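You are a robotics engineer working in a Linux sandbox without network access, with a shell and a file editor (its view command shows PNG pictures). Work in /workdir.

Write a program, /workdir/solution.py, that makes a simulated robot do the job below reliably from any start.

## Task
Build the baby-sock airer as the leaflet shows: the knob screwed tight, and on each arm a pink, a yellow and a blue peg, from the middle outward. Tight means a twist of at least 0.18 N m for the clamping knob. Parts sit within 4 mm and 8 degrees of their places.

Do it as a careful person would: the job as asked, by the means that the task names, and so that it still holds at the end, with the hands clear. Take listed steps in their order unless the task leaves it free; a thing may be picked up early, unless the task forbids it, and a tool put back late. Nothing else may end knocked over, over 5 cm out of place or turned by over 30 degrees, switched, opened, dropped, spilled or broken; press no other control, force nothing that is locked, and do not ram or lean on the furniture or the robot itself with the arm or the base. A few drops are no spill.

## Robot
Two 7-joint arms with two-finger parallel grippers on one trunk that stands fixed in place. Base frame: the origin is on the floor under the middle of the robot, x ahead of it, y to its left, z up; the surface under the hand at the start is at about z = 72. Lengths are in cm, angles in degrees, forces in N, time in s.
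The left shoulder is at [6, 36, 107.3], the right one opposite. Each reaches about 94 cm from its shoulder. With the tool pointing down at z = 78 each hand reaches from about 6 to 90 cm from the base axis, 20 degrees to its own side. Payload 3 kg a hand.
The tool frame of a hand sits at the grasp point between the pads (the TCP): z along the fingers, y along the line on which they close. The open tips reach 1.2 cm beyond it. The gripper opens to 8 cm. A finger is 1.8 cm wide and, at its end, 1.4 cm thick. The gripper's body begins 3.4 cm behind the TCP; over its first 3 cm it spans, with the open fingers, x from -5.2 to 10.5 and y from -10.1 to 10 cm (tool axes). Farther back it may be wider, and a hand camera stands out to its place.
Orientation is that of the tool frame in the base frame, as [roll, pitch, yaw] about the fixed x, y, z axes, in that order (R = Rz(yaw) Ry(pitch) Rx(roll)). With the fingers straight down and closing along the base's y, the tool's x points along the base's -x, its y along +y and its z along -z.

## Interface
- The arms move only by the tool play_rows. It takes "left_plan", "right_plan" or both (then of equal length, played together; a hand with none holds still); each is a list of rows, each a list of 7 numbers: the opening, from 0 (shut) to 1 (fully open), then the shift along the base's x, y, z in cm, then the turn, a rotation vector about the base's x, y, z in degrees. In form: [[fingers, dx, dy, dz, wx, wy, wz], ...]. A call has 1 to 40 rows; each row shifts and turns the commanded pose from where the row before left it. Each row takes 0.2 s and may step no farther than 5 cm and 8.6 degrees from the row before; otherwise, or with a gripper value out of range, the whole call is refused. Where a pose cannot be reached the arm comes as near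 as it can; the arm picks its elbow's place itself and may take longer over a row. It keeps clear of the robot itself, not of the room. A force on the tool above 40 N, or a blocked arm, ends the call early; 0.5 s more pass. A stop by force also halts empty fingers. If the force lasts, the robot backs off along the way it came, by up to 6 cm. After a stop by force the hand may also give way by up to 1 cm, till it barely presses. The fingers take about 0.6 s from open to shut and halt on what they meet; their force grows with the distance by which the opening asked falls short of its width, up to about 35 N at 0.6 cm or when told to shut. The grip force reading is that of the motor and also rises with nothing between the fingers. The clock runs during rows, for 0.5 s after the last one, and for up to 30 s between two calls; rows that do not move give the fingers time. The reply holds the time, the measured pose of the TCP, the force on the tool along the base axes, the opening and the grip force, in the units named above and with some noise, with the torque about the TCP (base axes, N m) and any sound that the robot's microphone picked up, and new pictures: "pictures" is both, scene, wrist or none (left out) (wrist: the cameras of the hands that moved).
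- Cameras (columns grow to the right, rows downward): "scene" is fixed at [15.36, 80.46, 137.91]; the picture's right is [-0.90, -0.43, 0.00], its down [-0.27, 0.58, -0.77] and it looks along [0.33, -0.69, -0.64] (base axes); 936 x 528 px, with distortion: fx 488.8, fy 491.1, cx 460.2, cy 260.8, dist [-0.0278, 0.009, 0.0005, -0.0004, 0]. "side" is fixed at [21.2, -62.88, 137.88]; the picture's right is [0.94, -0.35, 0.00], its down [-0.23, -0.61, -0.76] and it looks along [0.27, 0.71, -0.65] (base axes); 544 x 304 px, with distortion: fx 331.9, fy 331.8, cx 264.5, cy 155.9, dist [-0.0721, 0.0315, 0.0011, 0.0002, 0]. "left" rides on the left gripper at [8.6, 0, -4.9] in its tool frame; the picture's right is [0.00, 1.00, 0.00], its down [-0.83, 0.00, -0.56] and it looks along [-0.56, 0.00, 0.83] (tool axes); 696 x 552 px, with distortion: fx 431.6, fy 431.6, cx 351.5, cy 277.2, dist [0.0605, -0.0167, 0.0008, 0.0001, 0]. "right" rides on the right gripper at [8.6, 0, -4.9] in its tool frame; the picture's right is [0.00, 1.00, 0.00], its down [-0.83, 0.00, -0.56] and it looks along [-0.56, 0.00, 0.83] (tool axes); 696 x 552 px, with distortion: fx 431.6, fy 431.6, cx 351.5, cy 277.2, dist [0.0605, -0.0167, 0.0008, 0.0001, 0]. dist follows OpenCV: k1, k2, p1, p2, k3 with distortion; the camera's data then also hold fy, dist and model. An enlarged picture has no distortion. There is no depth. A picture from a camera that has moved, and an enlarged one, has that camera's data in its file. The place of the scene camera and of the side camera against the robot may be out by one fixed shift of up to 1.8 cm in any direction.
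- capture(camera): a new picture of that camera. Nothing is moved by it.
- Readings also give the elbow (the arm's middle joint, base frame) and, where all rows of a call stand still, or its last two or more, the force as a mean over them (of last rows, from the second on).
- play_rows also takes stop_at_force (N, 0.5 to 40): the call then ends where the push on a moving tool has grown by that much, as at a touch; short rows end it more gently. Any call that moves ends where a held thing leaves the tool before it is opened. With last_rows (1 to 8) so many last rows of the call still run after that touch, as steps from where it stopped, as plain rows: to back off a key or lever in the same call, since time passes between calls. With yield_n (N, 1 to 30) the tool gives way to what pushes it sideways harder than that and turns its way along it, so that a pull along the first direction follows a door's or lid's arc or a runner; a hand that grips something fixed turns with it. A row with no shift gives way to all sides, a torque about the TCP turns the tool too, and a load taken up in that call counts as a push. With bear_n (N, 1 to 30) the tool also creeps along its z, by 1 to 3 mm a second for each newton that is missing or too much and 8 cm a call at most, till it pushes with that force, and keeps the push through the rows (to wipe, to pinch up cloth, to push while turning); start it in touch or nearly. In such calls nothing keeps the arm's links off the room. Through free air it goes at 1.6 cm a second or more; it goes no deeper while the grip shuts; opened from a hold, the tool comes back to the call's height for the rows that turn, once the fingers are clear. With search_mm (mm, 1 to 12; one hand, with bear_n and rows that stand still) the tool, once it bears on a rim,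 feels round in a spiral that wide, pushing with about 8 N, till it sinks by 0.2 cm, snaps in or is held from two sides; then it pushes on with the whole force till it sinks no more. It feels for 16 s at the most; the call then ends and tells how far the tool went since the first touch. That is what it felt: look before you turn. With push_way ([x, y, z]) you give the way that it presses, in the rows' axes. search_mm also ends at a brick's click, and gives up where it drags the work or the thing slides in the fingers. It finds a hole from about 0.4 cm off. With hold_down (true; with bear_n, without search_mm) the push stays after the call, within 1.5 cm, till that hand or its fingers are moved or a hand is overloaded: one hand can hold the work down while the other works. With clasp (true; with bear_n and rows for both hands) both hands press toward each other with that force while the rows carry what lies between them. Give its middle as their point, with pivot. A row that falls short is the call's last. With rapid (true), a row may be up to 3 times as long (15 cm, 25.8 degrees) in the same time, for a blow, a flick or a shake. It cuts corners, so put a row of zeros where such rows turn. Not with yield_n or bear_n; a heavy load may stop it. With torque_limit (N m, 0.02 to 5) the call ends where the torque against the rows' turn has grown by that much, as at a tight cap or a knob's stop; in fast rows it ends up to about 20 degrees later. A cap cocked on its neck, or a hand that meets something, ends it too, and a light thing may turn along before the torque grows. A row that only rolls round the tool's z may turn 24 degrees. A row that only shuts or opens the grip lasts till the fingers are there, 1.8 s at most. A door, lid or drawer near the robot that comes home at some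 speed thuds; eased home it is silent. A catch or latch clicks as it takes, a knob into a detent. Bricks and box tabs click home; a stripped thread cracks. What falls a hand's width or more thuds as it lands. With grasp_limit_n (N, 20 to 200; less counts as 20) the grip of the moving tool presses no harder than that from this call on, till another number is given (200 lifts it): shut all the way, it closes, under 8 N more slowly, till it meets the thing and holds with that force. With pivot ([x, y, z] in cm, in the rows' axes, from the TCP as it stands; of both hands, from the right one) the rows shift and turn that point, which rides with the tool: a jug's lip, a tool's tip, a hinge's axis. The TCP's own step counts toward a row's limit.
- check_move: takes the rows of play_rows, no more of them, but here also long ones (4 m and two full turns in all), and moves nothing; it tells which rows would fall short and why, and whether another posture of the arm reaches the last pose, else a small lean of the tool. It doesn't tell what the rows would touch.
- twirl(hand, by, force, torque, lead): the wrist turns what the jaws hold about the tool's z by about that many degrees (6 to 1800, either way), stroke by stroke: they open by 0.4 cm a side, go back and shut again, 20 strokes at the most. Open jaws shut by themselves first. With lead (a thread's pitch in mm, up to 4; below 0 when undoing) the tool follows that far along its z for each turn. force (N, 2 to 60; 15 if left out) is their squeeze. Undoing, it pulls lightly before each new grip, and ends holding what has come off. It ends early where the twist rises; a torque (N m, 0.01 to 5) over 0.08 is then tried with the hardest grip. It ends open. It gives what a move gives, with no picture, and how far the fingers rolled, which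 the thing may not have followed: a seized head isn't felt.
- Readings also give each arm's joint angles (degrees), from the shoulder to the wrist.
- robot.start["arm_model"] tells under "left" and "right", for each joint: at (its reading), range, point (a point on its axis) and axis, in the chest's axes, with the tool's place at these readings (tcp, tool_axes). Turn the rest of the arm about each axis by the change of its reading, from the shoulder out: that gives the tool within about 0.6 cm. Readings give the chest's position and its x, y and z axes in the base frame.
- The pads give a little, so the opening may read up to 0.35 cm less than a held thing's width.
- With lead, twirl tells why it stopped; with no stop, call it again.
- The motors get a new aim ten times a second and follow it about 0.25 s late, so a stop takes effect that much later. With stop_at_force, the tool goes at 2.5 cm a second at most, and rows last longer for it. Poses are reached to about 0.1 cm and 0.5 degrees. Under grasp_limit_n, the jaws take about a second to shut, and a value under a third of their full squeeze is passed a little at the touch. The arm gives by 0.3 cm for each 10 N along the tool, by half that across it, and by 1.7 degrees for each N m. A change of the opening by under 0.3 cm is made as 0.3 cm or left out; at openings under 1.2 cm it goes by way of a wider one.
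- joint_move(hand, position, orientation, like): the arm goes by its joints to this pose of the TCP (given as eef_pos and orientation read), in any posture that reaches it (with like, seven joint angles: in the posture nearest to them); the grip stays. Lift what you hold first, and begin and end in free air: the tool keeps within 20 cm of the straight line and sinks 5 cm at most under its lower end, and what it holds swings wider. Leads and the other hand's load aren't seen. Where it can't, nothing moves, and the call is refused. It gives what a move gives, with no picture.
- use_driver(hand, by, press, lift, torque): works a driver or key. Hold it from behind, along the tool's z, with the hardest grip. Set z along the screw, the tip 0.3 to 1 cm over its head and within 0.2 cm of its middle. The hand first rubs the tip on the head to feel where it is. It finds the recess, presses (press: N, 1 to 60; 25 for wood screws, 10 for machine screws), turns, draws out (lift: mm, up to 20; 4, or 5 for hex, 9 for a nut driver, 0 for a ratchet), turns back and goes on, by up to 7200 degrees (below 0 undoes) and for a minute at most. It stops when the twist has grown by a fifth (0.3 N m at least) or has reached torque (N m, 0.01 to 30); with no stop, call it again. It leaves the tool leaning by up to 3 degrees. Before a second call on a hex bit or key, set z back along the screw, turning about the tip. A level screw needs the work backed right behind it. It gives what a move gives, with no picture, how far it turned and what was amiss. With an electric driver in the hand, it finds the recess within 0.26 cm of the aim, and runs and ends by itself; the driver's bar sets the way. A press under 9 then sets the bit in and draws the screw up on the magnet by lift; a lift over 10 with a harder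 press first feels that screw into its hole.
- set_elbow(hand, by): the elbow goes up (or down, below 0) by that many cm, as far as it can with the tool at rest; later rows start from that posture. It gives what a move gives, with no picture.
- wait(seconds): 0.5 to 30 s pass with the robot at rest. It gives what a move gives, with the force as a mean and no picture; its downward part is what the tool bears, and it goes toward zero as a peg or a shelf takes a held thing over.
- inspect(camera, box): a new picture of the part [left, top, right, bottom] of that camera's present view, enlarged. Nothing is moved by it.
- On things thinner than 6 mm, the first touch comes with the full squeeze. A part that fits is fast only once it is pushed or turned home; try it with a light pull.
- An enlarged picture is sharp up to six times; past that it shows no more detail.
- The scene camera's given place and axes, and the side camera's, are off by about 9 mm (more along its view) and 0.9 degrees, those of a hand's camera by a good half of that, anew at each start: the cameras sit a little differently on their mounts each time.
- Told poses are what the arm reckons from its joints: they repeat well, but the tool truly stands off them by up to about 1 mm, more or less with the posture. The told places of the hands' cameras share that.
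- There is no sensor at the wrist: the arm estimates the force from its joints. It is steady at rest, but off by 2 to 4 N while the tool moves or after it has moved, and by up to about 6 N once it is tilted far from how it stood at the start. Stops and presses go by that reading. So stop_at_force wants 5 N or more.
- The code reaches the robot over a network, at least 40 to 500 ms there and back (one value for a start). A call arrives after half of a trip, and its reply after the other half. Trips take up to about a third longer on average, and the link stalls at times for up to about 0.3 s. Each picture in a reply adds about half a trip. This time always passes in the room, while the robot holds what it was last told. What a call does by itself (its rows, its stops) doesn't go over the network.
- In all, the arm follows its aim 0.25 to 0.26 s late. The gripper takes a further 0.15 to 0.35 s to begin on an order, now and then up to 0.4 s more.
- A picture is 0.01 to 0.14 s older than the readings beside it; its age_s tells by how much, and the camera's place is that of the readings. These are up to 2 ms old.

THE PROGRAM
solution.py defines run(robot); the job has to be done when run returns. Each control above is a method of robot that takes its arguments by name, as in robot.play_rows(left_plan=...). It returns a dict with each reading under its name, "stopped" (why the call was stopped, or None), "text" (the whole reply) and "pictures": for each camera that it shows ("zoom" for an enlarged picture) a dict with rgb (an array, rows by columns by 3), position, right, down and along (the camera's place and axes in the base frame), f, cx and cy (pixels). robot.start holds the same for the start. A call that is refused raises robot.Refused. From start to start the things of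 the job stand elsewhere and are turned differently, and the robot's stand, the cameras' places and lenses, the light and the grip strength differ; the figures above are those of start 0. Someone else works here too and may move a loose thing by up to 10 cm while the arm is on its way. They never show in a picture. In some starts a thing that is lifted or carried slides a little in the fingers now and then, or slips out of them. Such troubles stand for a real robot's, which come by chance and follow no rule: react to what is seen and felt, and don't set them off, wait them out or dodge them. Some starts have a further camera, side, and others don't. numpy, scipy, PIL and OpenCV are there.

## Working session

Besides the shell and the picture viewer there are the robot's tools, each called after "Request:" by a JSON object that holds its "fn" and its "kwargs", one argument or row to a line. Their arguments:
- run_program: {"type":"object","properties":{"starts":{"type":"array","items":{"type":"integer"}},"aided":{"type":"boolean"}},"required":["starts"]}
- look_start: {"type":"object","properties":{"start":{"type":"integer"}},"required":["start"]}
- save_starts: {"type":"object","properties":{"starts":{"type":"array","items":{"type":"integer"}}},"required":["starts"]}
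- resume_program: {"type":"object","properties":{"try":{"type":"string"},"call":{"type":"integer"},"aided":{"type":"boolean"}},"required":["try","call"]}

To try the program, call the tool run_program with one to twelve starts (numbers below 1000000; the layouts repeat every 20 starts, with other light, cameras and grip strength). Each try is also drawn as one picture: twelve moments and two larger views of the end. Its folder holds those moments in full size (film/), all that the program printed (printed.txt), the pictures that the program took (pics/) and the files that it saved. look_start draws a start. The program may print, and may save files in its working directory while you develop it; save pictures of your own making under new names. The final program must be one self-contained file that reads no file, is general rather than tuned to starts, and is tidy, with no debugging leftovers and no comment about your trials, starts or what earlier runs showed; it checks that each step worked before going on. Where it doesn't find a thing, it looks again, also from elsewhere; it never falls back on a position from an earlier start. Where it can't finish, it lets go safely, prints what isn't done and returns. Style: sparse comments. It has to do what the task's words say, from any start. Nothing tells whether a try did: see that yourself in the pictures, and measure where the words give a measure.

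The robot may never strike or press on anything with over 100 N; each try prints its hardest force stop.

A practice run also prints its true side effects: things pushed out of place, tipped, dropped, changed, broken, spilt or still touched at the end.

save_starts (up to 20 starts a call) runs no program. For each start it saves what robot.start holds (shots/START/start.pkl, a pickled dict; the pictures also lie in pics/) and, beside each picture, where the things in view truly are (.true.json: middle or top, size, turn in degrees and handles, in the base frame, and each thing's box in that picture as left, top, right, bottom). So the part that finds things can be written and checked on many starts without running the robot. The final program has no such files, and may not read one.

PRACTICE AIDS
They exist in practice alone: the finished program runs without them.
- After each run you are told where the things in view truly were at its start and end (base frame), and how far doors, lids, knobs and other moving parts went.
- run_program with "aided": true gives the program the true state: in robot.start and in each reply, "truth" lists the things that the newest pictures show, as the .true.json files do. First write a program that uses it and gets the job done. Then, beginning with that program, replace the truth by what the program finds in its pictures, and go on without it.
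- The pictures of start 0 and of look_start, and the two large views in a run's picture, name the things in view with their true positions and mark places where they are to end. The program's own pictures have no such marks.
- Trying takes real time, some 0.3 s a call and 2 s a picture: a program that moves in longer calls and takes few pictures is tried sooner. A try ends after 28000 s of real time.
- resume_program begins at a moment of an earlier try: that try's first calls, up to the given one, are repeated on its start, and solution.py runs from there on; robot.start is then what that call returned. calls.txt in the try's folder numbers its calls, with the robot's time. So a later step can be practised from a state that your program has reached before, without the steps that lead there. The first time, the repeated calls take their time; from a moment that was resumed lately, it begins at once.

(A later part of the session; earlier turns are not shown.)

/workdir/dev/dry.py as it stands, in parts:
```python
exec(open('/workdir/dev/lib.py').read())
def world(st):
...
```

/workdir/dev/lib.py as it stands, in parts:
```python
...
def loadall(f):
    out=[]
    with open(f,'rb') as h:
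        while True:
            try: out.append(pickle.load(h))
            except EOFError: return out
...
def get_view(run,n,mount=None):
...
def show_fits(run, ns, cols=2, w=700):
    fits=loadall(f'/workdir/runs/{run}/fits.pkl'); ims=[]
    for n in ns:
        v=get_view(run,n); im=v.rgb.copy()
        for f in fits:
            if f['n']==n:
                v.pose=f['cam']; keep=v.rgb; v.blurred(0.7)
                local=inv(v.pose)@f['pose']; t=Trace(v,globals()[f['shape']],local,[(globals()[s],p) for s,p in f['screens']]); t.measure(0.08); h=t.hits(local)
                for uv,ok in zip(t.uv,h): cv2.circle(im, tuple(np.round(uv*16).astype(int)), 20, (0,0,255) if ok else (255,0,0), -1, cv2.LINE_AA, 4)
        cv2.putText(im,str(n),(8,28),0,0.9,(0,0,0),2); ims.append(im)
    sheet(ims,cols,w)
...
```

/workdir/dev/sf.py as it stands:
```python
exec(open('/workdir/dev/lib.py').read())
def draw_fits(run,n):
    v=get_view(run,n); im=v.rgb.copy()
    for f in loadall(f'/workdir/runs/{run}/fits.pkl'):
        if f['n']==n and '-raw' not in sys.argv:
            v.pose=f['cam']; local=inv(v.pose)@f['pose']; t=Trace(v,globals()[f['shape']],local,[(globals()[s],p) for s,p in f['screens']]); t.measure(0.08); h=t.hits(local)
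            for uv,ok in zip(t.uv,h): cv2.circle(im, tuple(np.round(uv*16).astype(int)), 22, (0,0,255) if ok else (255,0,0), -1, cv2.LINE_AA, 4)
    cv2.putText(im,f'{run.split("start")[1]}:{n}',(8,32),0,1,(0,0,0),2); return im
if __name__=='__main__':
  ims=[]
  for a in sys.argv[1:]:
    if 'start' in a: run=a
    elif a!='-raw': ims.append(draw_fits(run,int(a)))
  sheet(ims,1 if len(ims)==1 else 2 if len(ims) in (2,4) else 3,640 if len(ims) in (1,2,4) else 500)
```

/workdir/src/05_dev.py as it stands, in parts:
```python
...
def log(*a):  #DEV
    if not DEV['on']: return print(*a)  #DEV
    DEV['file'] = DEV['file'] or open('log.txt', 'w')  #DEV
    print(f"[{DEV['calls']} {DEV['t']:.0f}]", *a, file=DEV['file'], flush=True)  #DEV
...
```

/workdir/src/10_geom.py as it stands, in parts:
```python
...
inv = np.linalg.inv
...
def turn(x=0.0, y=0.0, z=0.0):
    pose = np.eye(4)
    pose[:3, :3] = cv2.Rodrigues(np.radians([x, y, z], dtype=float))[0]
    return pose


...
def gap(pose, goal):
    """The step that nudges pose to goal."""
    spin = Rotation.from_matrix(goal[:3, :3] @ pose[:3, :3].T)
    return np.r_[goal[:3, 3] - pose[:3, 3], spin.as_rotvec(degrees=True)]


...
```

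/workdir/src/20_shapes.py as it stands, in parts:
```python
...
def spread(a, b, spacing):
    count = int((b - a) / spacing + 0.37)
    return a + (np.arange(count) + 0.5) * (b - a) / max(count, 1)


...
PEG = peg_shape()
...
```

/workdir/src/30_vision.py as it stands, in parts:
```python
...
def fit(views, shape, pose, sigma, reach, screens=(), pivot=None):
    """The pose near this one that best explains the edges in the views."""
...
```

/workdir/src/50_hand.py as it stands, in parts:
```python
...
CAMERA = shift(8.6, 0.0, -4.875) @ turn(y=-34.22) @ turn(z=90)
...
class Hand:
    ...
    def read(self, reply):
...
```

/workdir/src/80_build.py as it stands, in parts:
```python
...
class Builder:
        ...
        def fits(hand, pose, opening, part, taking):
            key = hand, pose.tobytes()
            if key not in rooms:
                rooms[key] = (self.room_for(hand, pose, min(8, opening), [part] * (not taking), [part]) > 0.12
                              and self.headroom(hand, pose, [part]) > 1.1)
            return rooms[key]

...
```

View /tmp/m.png

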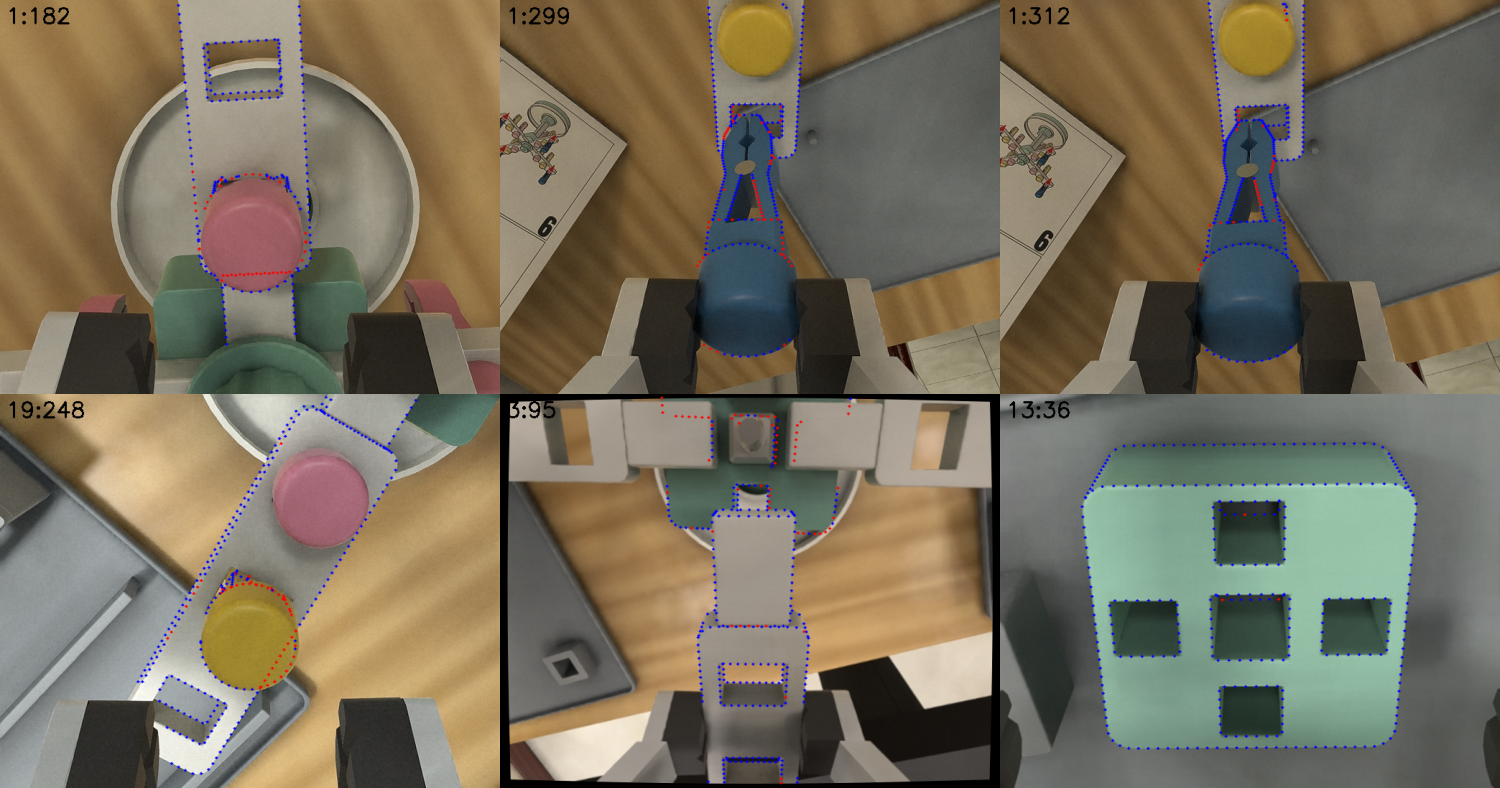

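```bash
cd /workdir; cat > dev/fits.py <<'E'
exec(open('/workdir/dev/lib.py').read())
import functools
run_views=functools.lru_cache(None)(run_views)
def all_fits(pat,shape):
    for d in sorted(glob.glob(f'/workdir/runs/{pat}')):
        run=d.split('/')[-1]
        for f in loadall(d+'/fits.pkl'):
            if f['shape']==shape and ' ' not in f['name'].replace(' peg',''):
                vd=run_views(run)[f['n']]; f['tool']=f['cam']@inv(vd['mount'])@inv(CAMERA); f['width']=vd['width']
                f['scr']=[(globals()[s],p) for s,p in f['screens'][2:]]; f['run']=run
                yield f
E
python3 - <<'E'
exec(open('/workdir/dev/fits.py').read())
out=[]
for f in all_fits('011_start1*','PEG'):
    if f['width']<2.3:
        v=get_view(f['run'],f['n']); row=[]
        for sy in (1.5,6,20):
            r=fit([v],PEG,f['start'],(0.12,0.12,0.15,1.5,1.5,sy),0.3,f['scr'],(0,0,0.72)); row+=[r.share,gap(f['start'],r.pose)[5]]
        rs=[fit([v],PEG,f['start']@turn(z=a),(0.12,0.12,0.15,1.5,1.5,6),0.3,f['scr'],(0,0,0.72)) for a in (-8,8)]
        for q in rs: row+=[q.share,gap(f['start'],q.pose)[5]]
        out.append(row)
        if abs(row[5])>2 or row[0]<0.8: print(f['run'],f['n'],np.round(row,2),r.spread[5].round(1))
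print(len(out),np.mean(out,0),np.std(out,0))
E
```

```text
011_start1 176 [0.75 1.23 0.88 6.48 0.87 7.05 0.84 5.05 0.87 7.14] 1.0
011_start1 299 [ 0.69  0.51  0.96 12.66  0.96 14.48  0.72  1.39  0.94 14.1 ] 0.7
011_start1 305 [ 0.72  0.83  0.78  8.    0.9  11.94  0.75  1.75  0.9  11.68] 0.7
011_start1 312 [0.87 1.22 0.95 8.44 0.95 8.81 0.94 6.75 0.95 8.82] 0.8
011_start10 222 [0.82 0.96 0.9  7.81 0.94 9.06 0.86 4.24 0.94 9.06] 0.8
011_start10 229 [ 0.85  0.74  0.94  5.29  0.95  7.38  0.74 -6.15  0.95  7.41] 0.7
011_start10 261 [0.91 0.97 0.94 4.44 0.93 4.84 0.94 2.74 0.93 6.06] 1.4
011_start10 350 [ 0.83 -0.44  0.81 -2.    0.83 -2.09  0.84 -5.3   0.81  0.37] 1.6
70 [ 0.909  0.119  0.919  0.771  0.921  0.916  0.911 -0.798  0.922  2.013] [0.053 0.357 0.038 2.478 0.035 2.958 0.052 1.835 0.033 2.597]
```

```bash
cd /workdir; python3 - <<'E'
exec(open('/workdir/dev/fits.py').read())
last=None
for f in all_fits('011_start*','PEG'):
    if f['width']<2.3:
        v=get_view(f['run'],f['n'])
        r=fit([v],PEG,f['start'],(0.2,0.2,0.2,3,3,12),0.3,f['scr'],(0,0,0.72)); g=gap(f['pose'],r.pose)
        if f['run']!=last: print('\n',f['run'],end=': '); last=f['run']; L=open(f'/workdir/runs/{last}/log.txt').read()
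        m=re.search(r'lower \[(.*?)\]',L[L.index(f"fit {f['n']} "):]); h=float(m[1].split()[2])
        print(f"{g[5]:.1f}{'*' if h>1 else ''}",end=' ')
E
```

```text
 011_start1: 0.2 0.2 0.2 4.3* 0.1* -0.4 0.3 -0.2* -0.1 -0.0 13.9* 10.6* 7.6* 
 011_start10: -0.0* 0.3 0.0* -0.5* 8.0* 5.6* 3.8* 0.3 -0.3* 0.3 -0.0 0.2 -2.2 
 011_start11: -0.4* 0.1* -0.2* 0.2* 0.1 -0.2* -0.1 0.4* 0.4 0.6* 0.1 0.5 
 011_start13: -0.2 -0.8* -0.4* -0.5* -0.2* -1.3 -0.8* -0.6* -0.1* -0.2* -0.4 -0.3 
 011_start14: -0.4* 0.5 0.3* -0.1* 0.7* 0.9 0.8 0.6* 0.6 0.2* 0.3 0.3 
 011_start19: 0.2* -0.2* 0.4* -0.1 -1.3* -0.4* -0.1* 0.5* 
 011_start3: -0.7 0.3* -0.1* 0.4* 0.5 0.1* -0.2 -0.1 -0.6 -0.0 -0.2 0.0 
 011_start8: -0.4* -0.3* -0.6* 0.2* -0.8 -0.5* -0.8* -1.0 -0.6 -0.2 -0.2 -0.4 
 011_start9: -0.6* -0.0 -0.4 -1.1* -0.5 -0.2 -0.4 -1.3 -0.2 -0.3 -0.4 0.3 
```

```bash
cd /workdir; grep -h "detect mast" runs/011_start{5,7}/log.txt | cut -c1-130 | awk '{print $4,$8,$10,$(NF-2),$(NF-1)}' | paste - - -; python3 dev/sf.py 011_start5 2 5 8 011_start7 2 5 8 -raw
```

```text
2 0.27 324 [43.87 47.57	5 0.28 358 [43.89 47.61	8 0.30 381 [44.11 47.68
2 0.29 376 [43.78 46.67	5 0.26 308 [43.62 46.65	8 0.26 380 [43.56 46.63
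2 0.63 306 [37.14 32.03	5 0.44 18 [37.38 32.11	8 0.43 304 [37.32 32.15
2 0.50 329 [38.25 29.13	5 0.39 110 29.2 80.8	8 0.35 386 [38.12 29.13
2 0.47 360 [46.03 41.56	5 0.28 378 [45.77 41.44	8 0.28 381 [45.85 41.33
2 0.42 315 42.11 80.8	5 0.28 332 [45.13 42.2	8 0.28 374 [45.09 42.17
```

View /tmp/m.png

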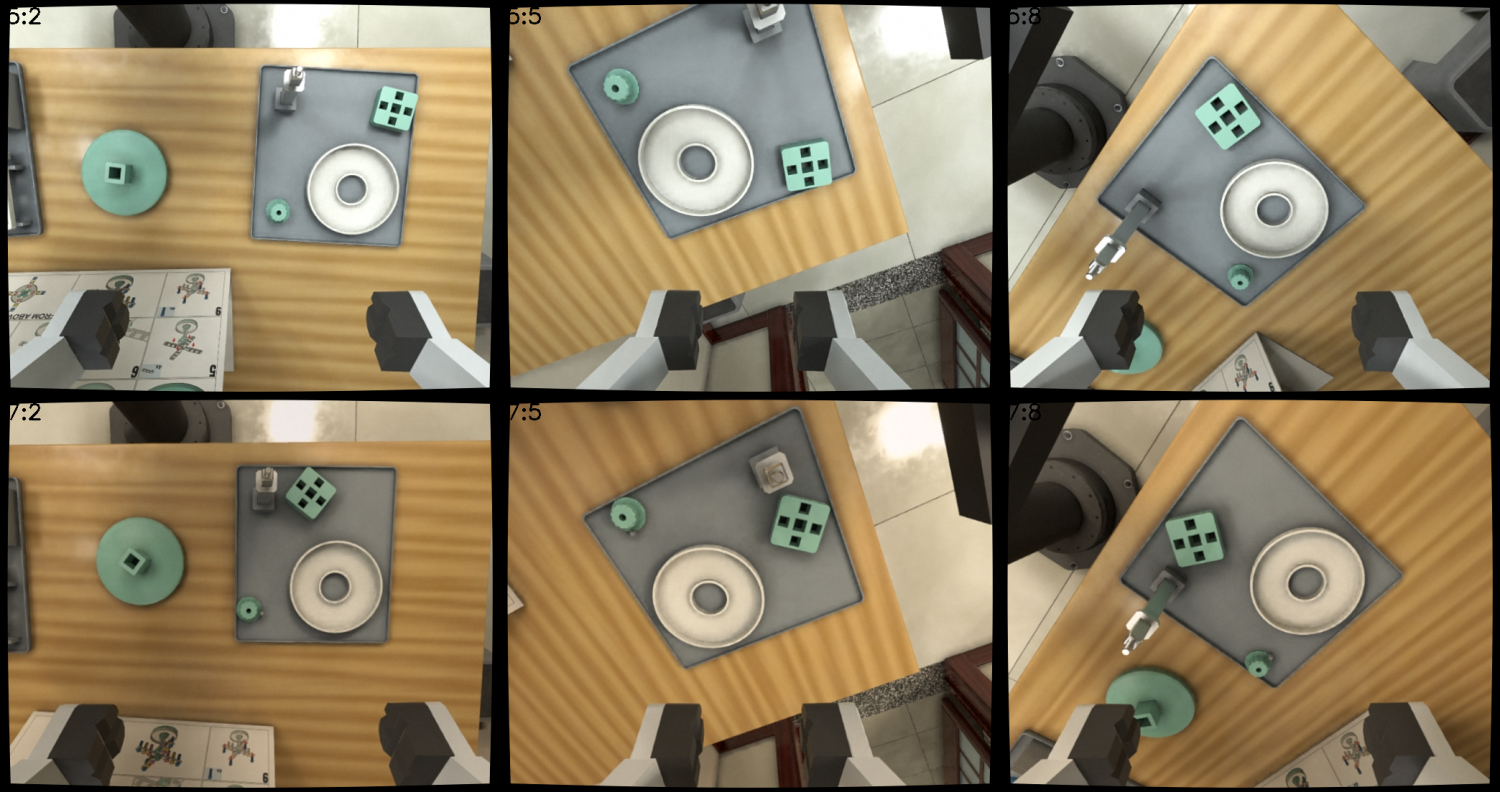

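```bash
cd /workdir; wc -l src/*.py; cat src/00_head.py src/05_dev.py src/10_geom.py src/20_shapes.py
```

```text
   13 src/00_head.py
   20 src/05_dev.py
   53 src/10_geom.py
  203 src/20_shapes.py
  250 src/30_vision.py
   67 src/40_kin.py
  155 src/50_hand.py
   79 src/60_parts.py
  212 src/70_world.py
  587 src/80_build.py
 1639 total
"""Builds the baby-sock airer: dish, mast, hub, four arms, knob, twelve pegs.

Every part is located by fitting a model of its edges to pictures of the hand
cameras. Lengths are in cm and angles in degrees; poses are 4 x 4 matrices.
"""
import itertools
from collections import namedtuple

import cv2
import numpy as np
from scipy.optimize import linear_sum_assignment
from scipy.spatial.transform import Rotation

import pickle, time, os  #DEV
np.set_printoptions(precision=2, suppress=True, linewidth=200)  #DEV
DEV = dict(n=0, t=0, calls=0, file=None, t0=time.time(), on=True)  #DEV
def log(*a):  #DEV
    if not DEV['on']: return print(*a)  #DEV
    DEV['file'] = DEV['file'] or open('log.txt', 'w')  #DEV
    print(f"[{DEV['calls']} {DEV['t']:.0f}]", *a, file=DEV['file'], flush=True)  #DEV
def dev_call(hand, control, arguments, reply):  #DEV
    DEV['t'] = reply['t']; DEV['calls'] += 1  #DEV
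    extra = {k: v for k, v in reply.items() if not k.startswith(('left_', 'right_', 'chest', 'stopped in', 'stops so', 'left joints', 'right joints')) and k not in ('text', 'pictures', 'truth', 't', 'stopped')}  #DEV
    log('    .', control[:5], hand.name[0], len(arguments.get(hand.name + '_plan', ())), hand.pose[:3, 3], 'F', hand.force, 'w', hand.width, 'q', hand.joints.round().astype(int), (reply['stopped'] or '')[:(75 if control == 'play_rows' else 300)], extra or '')  #DEV
def dev_look(hand, view, picture):  #DEV
    DEV['calls'] += 1; view.n = DEV['calls']  #DEV
    pickle.dump(dict(pic={k: v for k, v in picture.items() if k != 'rgb'}, mount=hand.mount, width=hand.width, hand=hand.name, wood=hand.wood, n=view.n), open('views.pkl', 'ab'))  #DEV
def shape_name(s): return [k for k, v in globals().items() if v is s and k.isupper()][0]  #DEV
def dev_fit(view, name, shape, pose, result, screens):  #DEV
    log('  fit', getattr(view, 'n', 0), name, 'share %.2f of %d' % (result.share, result.count), 'moved', np.r_[apply(result.pose, shape.middle) - apply(pose, shape.middle), gap(pose, result.pose)[3:]], 'at', apply(result.pose, shape.middle))  #DEV
    if DEV['on']: pickle.dump(dict(n=view.n, name=name, shape=shape_name(shape), start=pose, pose=result.pose, cam=view.pose, screens=[(shape_name(s), p) for s, p in [*view.fingers, *screens]]), open('fits.pkl', 'ab'))  #DEV
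def dev_end(builder):  #DEV
    print('real time', round(time.time() - DEV['t0']))  #DEV

# ---------------------------------------------------------------- geometry

EX, EY, EZ = np.eye(3)
norm = np.linalg.norm
inv = np.linalg.inv


def unit(v):
    return v / (norm(v, axis=-1, keepdims=True) + 1e-12)


def shift(x=0.0, y=0.0, z=0.0):
    pose = np.eye(4)
    pose[:3, 3] = x, y, z
    return pose


def turn(x=0.0, y=0.0, z=0.0):
    pose = np.eye(4)
    pose[:3, :3] = cv2.Rodrigues(np.radians([x, y, z], dtype=float))[0]
    return pose


def apply(pose, points):
    return np.asarray(points, float) @ pose[:3, :3].T + pose[:3, 3]


def nudge(pose, step, pivot=None):
    """Shift a pose by step[:3] and turn it by step[3:] about the pivot."""
    pivot = pose[:3, 3] if pivot is None else pivot
    move = turn(*step[3:6])
    move[:3, 3] = pivot + step[:3] - move[:3, :3] @ pivot
    return move @ pose


def gap(pose, goal):
    """The step that nudges pose to goal."""
    spin = Rotation.from_matrix(goal[:3, :3] @ pose[:3, :3].T)
    return np.r_[goal[:3, 3] - pose[:3, 3], spin.as_rotvec(degrees=True)]


def yaw_of(pose):
    return np.degrees(np.arctan2(pose[1, 0], pose[0, 0]))


def tilt_of(pose):
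    return np.degrees(np.arccos(np.clip(pose[2, 2], -1, 1)))


def wrap(angle, period=360.0):
    return (angle + period / 2) % period - period / 2


# ------------------------------------------------------------ part models

class Block:
    """An upright box with rounded (or cut) corners, and holes through it."""

    def __init__(self, size, z, at=(0, 0), corner=0.0, cut=False, fillet=0.0,
                 bevel=(0.0, 0.0), holes=(), edges="tbs"):
        self.half = np.broadcast_to(size, 2) / 2.0
        self.z, self.at = z, np.array(at, float)
        self.corner, self.cut, self.fillet, self.bevel = corner, cut, fillet, bevel
        self.holes, self.drawn = holes, edges
        self.low = np.r_[self.at - self.half, z[0]]
        self.high = np.r_[self.at + self.half, z[1]]

    def flat_distance(self, p):
        x = np.abs(p[..., 0] - self.at[0]) - self.half[0]
        y = np.abs(p[..., 1] - self.at[1]) - self.half[1]
        if self.cut:
            return np.maximum(np.maximum(x, y), (x + y + self.corner) * 0.707)
        x, y = x + self.corner, y + self.corner
        outer = np.hypot(np.maximum(x, 0), np.maximum(y, 0))
        return outer + np.minimum(np.maximum(x, y), 0) - self.corner

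    def distance(self, p):
        flat = self.flat_distance(p)
        d = flat
        for beyond, bevel in zip((self.z[0] - p[..., 2], p[..., 2] - self.z[1]), self.bevel):
            d = np.maximum(d, np.maximum(beyond, (flat + beyond + bevel + self.fillet) * 0.707))
        for hole in self.holes:
            d = np.maximum(d, -hole.flat_distance(p))
        return d

    def outline(self, inset, spacing):
        radius = 0.0 if self.cut else max(self.corner - inset, 0.0)
        trim = self.corner if self.cut else radius
        half = np.r_[self.half - inset, 0]
        for n, t in ((EX, EY), (EY, -EX), (-EX, -EY), (-EY, EX)):
            reach = abs(half @ t) - trim
            for s in spread(-reach, reach, spacing):
                yield half * n + s * t, n
            for s in spread(0, radius * np.pi / 2, spacing):
                m = n * np.cos(s / radius) + t * np.sin(s / radius)
                yield (half - radius) * (n + t) + radius * m, m

    def edges(self, spacing, side=1):
        """Edge samples: point, the two faces' normals, rounding radius."""
        base, r = np.r_[self.at, 0], self.fillet
        for name, z, up, bevel in zip("bt", self.z, (-EZ, EZ), self.bevel):
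            if name not in self.drawn:
                continue
            for p, n in self.outline(r, spacing):
                face = unit(n + up) if bevel else up
                yield [*(base + p + z * EZ - (r + bevel) * up), *(side * n), *face, r]
            if bevel:
                for p, n in self.outline(bevel, spacing):
                    yield [*(base + p + z * EZ), *unit(n + up), *up, 0]
        if "s" in self.drawn:
            half, c = np.r_[self.half, 0], self.corner
            heights = spread(self.z[0] + r + self.bevel[0], self.z[1] - r - self.bevel[1], spacing)
            for z, n, t in itertools.product(heights, (EX, -EX), (EY, -EY)):
                p = base + half * (n + t) + z * EZ
                if self.cut:
                    yield [*(p - c * t), *n, *unit(n + t), 0]
                    yield [*(p - c * n), *t, *unit(n + t), 0]
                else:
                    yield [*(p - c * (n + t)), *n, *t, c]
        for hole in self.holes:
            yield from hole.edges(spacing, -1)


def spread(a, b, spacing):
    count = int((b - a) / spacing + 0.37)
    return a + (np.arange(count) + 0.5) * (b - a) / max(count, 1)


def disc(diameter, z, **options):
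    return Block(diameter, z, corner=diameter / 2, **options)


class Shape:
    def __init__(self, blocks, spacing, lines=()):
        self.blocks = blocks
        rows = [row for block in blocks for row in block.edges(spacing)] + list(lines)
        rows = np.reshape(rows, (-1, 10))
        self.points, self.face_a, self.face_b = rows[:, :3], rows[:, 3:6], rows[:, 6:9]
        self.radius = rows[:, 9]
        self.along = unit(np.cross(self.face_a, self.face_b))
        self.low = np.min([b.low for b in blocks], axis=0)
        self.high = np.max([b.high for b in blocks], axis=0)
        self.middle = (self.low + self.high) / 2
        self.corners = np.array(list(itertools.product(*zip(self.low, self.high))))
        grid = np.array(list(itertools.product(*np.linspace(self.low, self.high, 15).T)))
        self.inner = grid[self.distance(grid) < -0.11]
        self.probes = self.inner[np.arange(len(self.inner)) * 0.618034 % 1 < 40 / (len(self.inner) + 1)]

    def distance(self, points):
        return np.min([b.distance(points) for b in self.blocks], axis=0)

    def hides(self, points, eye):
        rays = unit(eye - points) + 1e-9
        hidden = np.zeros(len(points), bool)
        steps = np.linspace(0.03, 0.97, 14)
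        for block in self.blocks:
            a, b = (block.low - points) / rays, (block.high - points) / rays
            near = np.maximum(np.minimum(a, b).max(1), 0.02)
            far = np.minimum(np.maximum(a, b).min(1), norm(eye - points, axis=1))
            hit = np.flatnonzero((far > near) & ~hidden)
            if len(hit):
                t = near[hit, None] + (far - near)[hit, None] * steps
                probes = points[hit, None] + t[..., None] * rays[hit, None]
                hidden[hit] = (block.distance(probes) < -0.012).any(1)
        return hidden

    def contour(self, eye):
        """Where each edge sample appears from the eye, and whether it faces it."""
        sight = eye - self.points
        a, b = (sight * self.face_a).sum(1), (sight * self.face_b).sum(1)
        rim = (a > self.radius) != (b > self.radius)
        crease = (a > self.radius) & (b > self.radius) & (self.radius < 0.08)
        middle = unit(self.face_a + self.face_b)
        across = unit(np.cross(self.along, sight))
        across *= np.sign((across * middle).sum(1))[:, None]
        out = np.where(rim[:, None], across, middle)
        return self.points + self.radius[:, None] * out, rim | crease


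def stroke(a, b, face_a, face_b, spacing):
    a, b = np.array(a, float), np.array(b, float)
    return [[*(a + s * unit(b - a)), *face_a, *face_b, 0] for s in spread(0, norm(b - a), spacing)]


def peg_shape():
    outer = [(0.78, -1.12), (0.57, -2.85), (0.71, -3.6), (0.71, -4.65), (0.36, -5.8), (0.05, -5.8)]
    sides = list(zip(outer, outer[1:])) + [((0.14, -2.85), (0.44, -1.12))]
    lines = []
    for ((y0, z0), (y1, z1)), x, s in itertools.product(sides, (0.6, -0.6), (1, -1)):
        out = unit(np.array([0, s * (z0 - z1), y1 - y0]))
        lines += stroke((x, s * y0, z0), (x, s * y1, z1), np.sign(x) * EX, out, 0.12)
    for s in (1, -1):
        lines += stroke((-0.6, s * 0.36, -5.8), (0.6, s * 0.36, -5.8), (0, s * 0.96, -0.29), -EZ, 0.12)
    return Shape([disc(2.2, (0, 1.3), edges="s", fillet=0.2),
                  disc(2.2, (0.7, 1.3), edges="t", fillet=0.25),
                  disc(2.2, (0, 0.5), edges="b"),
                  Block((1.3, 1.7), (-1.12, 0), edges="bs"),
                  Block((1.2, 1.3), (-2.2, -1.12), edges=""),
                  Block((1.2, 1.1), (-5.1, -2.2), edges=""),
                  Block((1.2, 1.4), (-4.65, -3.6), edges=""),
                  Block((1.2, 0.7), (-5.8, -5.1), edges="")], 0.15, lines)


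TRAY_FLOOR, RAIL_TOP, RACK_TOP = 0.5, 2.9, 6.7
FOOT_TOP, SOCKET_FLOOR, SOCKET_TOP = 1.6, 1.6, 4.6
COLLAR_TOP, SPIGOT_TOP, STUD_TOP = 12.07, 15.15, 16.7
HUB_TOP, MORTISE, ARM_TOP = 2.2, 2.0, 0.98
THREAD, PITCH, TIGHT = 0.75, 1.25, 0.26  # cm, mm a turn, N m
SLOTS = {"pink": 3.65, "yellow": 7.05, "blue": 10.45}

FOOT = Shape([disc(14.4, (0, 1.33), fillet=0.2, edges="t"),
              Block(3.2, (FOOT_TOP, SOCKET_TOP), corner=0.3, fillet=0.03,
                    holes=[Block(1.88, (FOOT_TOP, SOCKET_TOP), edges="t")])], 0.2)
DISH = Shape([disc(15.03, (0.33, 1.77), edges="ts", holes=[disc(14.41, (0.33, 1.77), edges="t")]),
              disc(5.4, (0.33, 0.97), edges="t", holes=[disc(4.79, (0, 0.97), edges="tb")]),
              disc(14.4, (0, 0.33), edges="", holes=[disc(4.79, (0, 0.33), edges="")])], 0.35)
MAST = Shape([Block(1.8, (0, 11.57), corner=0.1, cut=True, bevel=(0.15, 0), edges="bs"),
              Block(2.6, (11.57, COLLAR_TOP), corner=0.28, cut=True),
              Block(1.4, (COLLAR_TOP, SPIGOT_TOP), corner=0.08, cut=True, bevel=(0, 0.17), edges="ts"),
              disc(0.8, (SPIGOT_TOP, STUD_TOP), bevel=(0, 0.1), edges="ts")], 0.25)
HUB = Shape([Block(5.9, (0, HUB_TOP), corner=0.5, fillet=0.03,
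                   holes=[Block(1.48, (0, HUB_TOP), edges="tb")]
                   + [Block(1.26, (0, HUB_TOP), at=MORTISE * a[:2], edges="tb") for a in (EX, EY, -EX, -EY)])], 0.2)
KNOB = Shape([disc(4.2, (0, 0.34), fillet=0.05),
              disc(2.94, (0.34, 2.18), bevel=(0, 0.2), edges="ts", holes=[disc(0.87, (0, 2.18), edges="t")])], 0.17)
ARM = Shape([Block(1.12, (-2, 0), bevel=(0.15, 0), edges="bs"),
             Block((2.7, 1.8), (0, ARM_TOP), at=(0.5, 0), corner=0.05, fillet=0.05),
             Block((10.2, 2.8), (0, ARM_TOP), at=(6.95, 0), corner=0.45, fillet=0.03,
                   holes=[Block((1.38, 1.78), (0, ARM_TOP), at=(x, 0), edges="tb") for x in SLOTS.values()])], 0.2)
PEG = peg_shape()

RACK = Shape([Block((9.0, 24.6), (RACK_TOP - 0.8, RACK_TOP), edges="t")]
             + [Block((9.0, 0.6), (0, RACK_TOP - 0.8), at=(0, y), edges="") for y in (-12, 12)]
             + [Block((0.6, 23), (0, RAIL_TOP - 0.03), at=(x, 0), edges="") for x in (10.9, 20.5)], 0.4)
RACK_SLOTS = list(itertools.product((-2.8, 2.8), range(-10, 11, 4)))
FULL_RACK = Shape(RACK.blocks[:1] + [disc(2.2, (RACK_TOP, RACK_TOP + 1.3), at=slot, fillet=0.05, edges="t")
                                     for slot in RACK_SLOTS], 0.4)
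FINGER = Shape([Block((2.0, 1.65), (-0.7, 1.15), at=(0, 0.72), edges=""),
                Block((2.4, 2.0), (-4.0, -0.6), at=(0, 1.8), edges="")], 1)


def finger_marks():
    """The crisp lines of the finger that stands on the tool's +y side."""
    lines = [((0.905, 0.95, 0.8), (0.915, 0.95, -0.5), EX, EY),
             ((0.91, 1.435, 0.7), (0.91, 1.445, -0.5), EX, EY),
             ((0.75, 0.81, -0.616), (-0.72, 0.81, -0.616), -EZ, EY),
             ((-0.83, 0.72, -0.59), (-0.83, 0.08, -0.577), -EZ, -EX),
             ((0.83, 0.1, 0.997), (0.843, 1.33, 1.015), EX, EZ)]
    return [Shape([Block(0.1, (0, 0.1), edges="")], 1,
                  [row for line in lines for row in stroke(*(np.array(line) * [1, side, 1]), 0.07)])
            for side in (1, -1)]


FINGER_MARKS = finger_marks()
```

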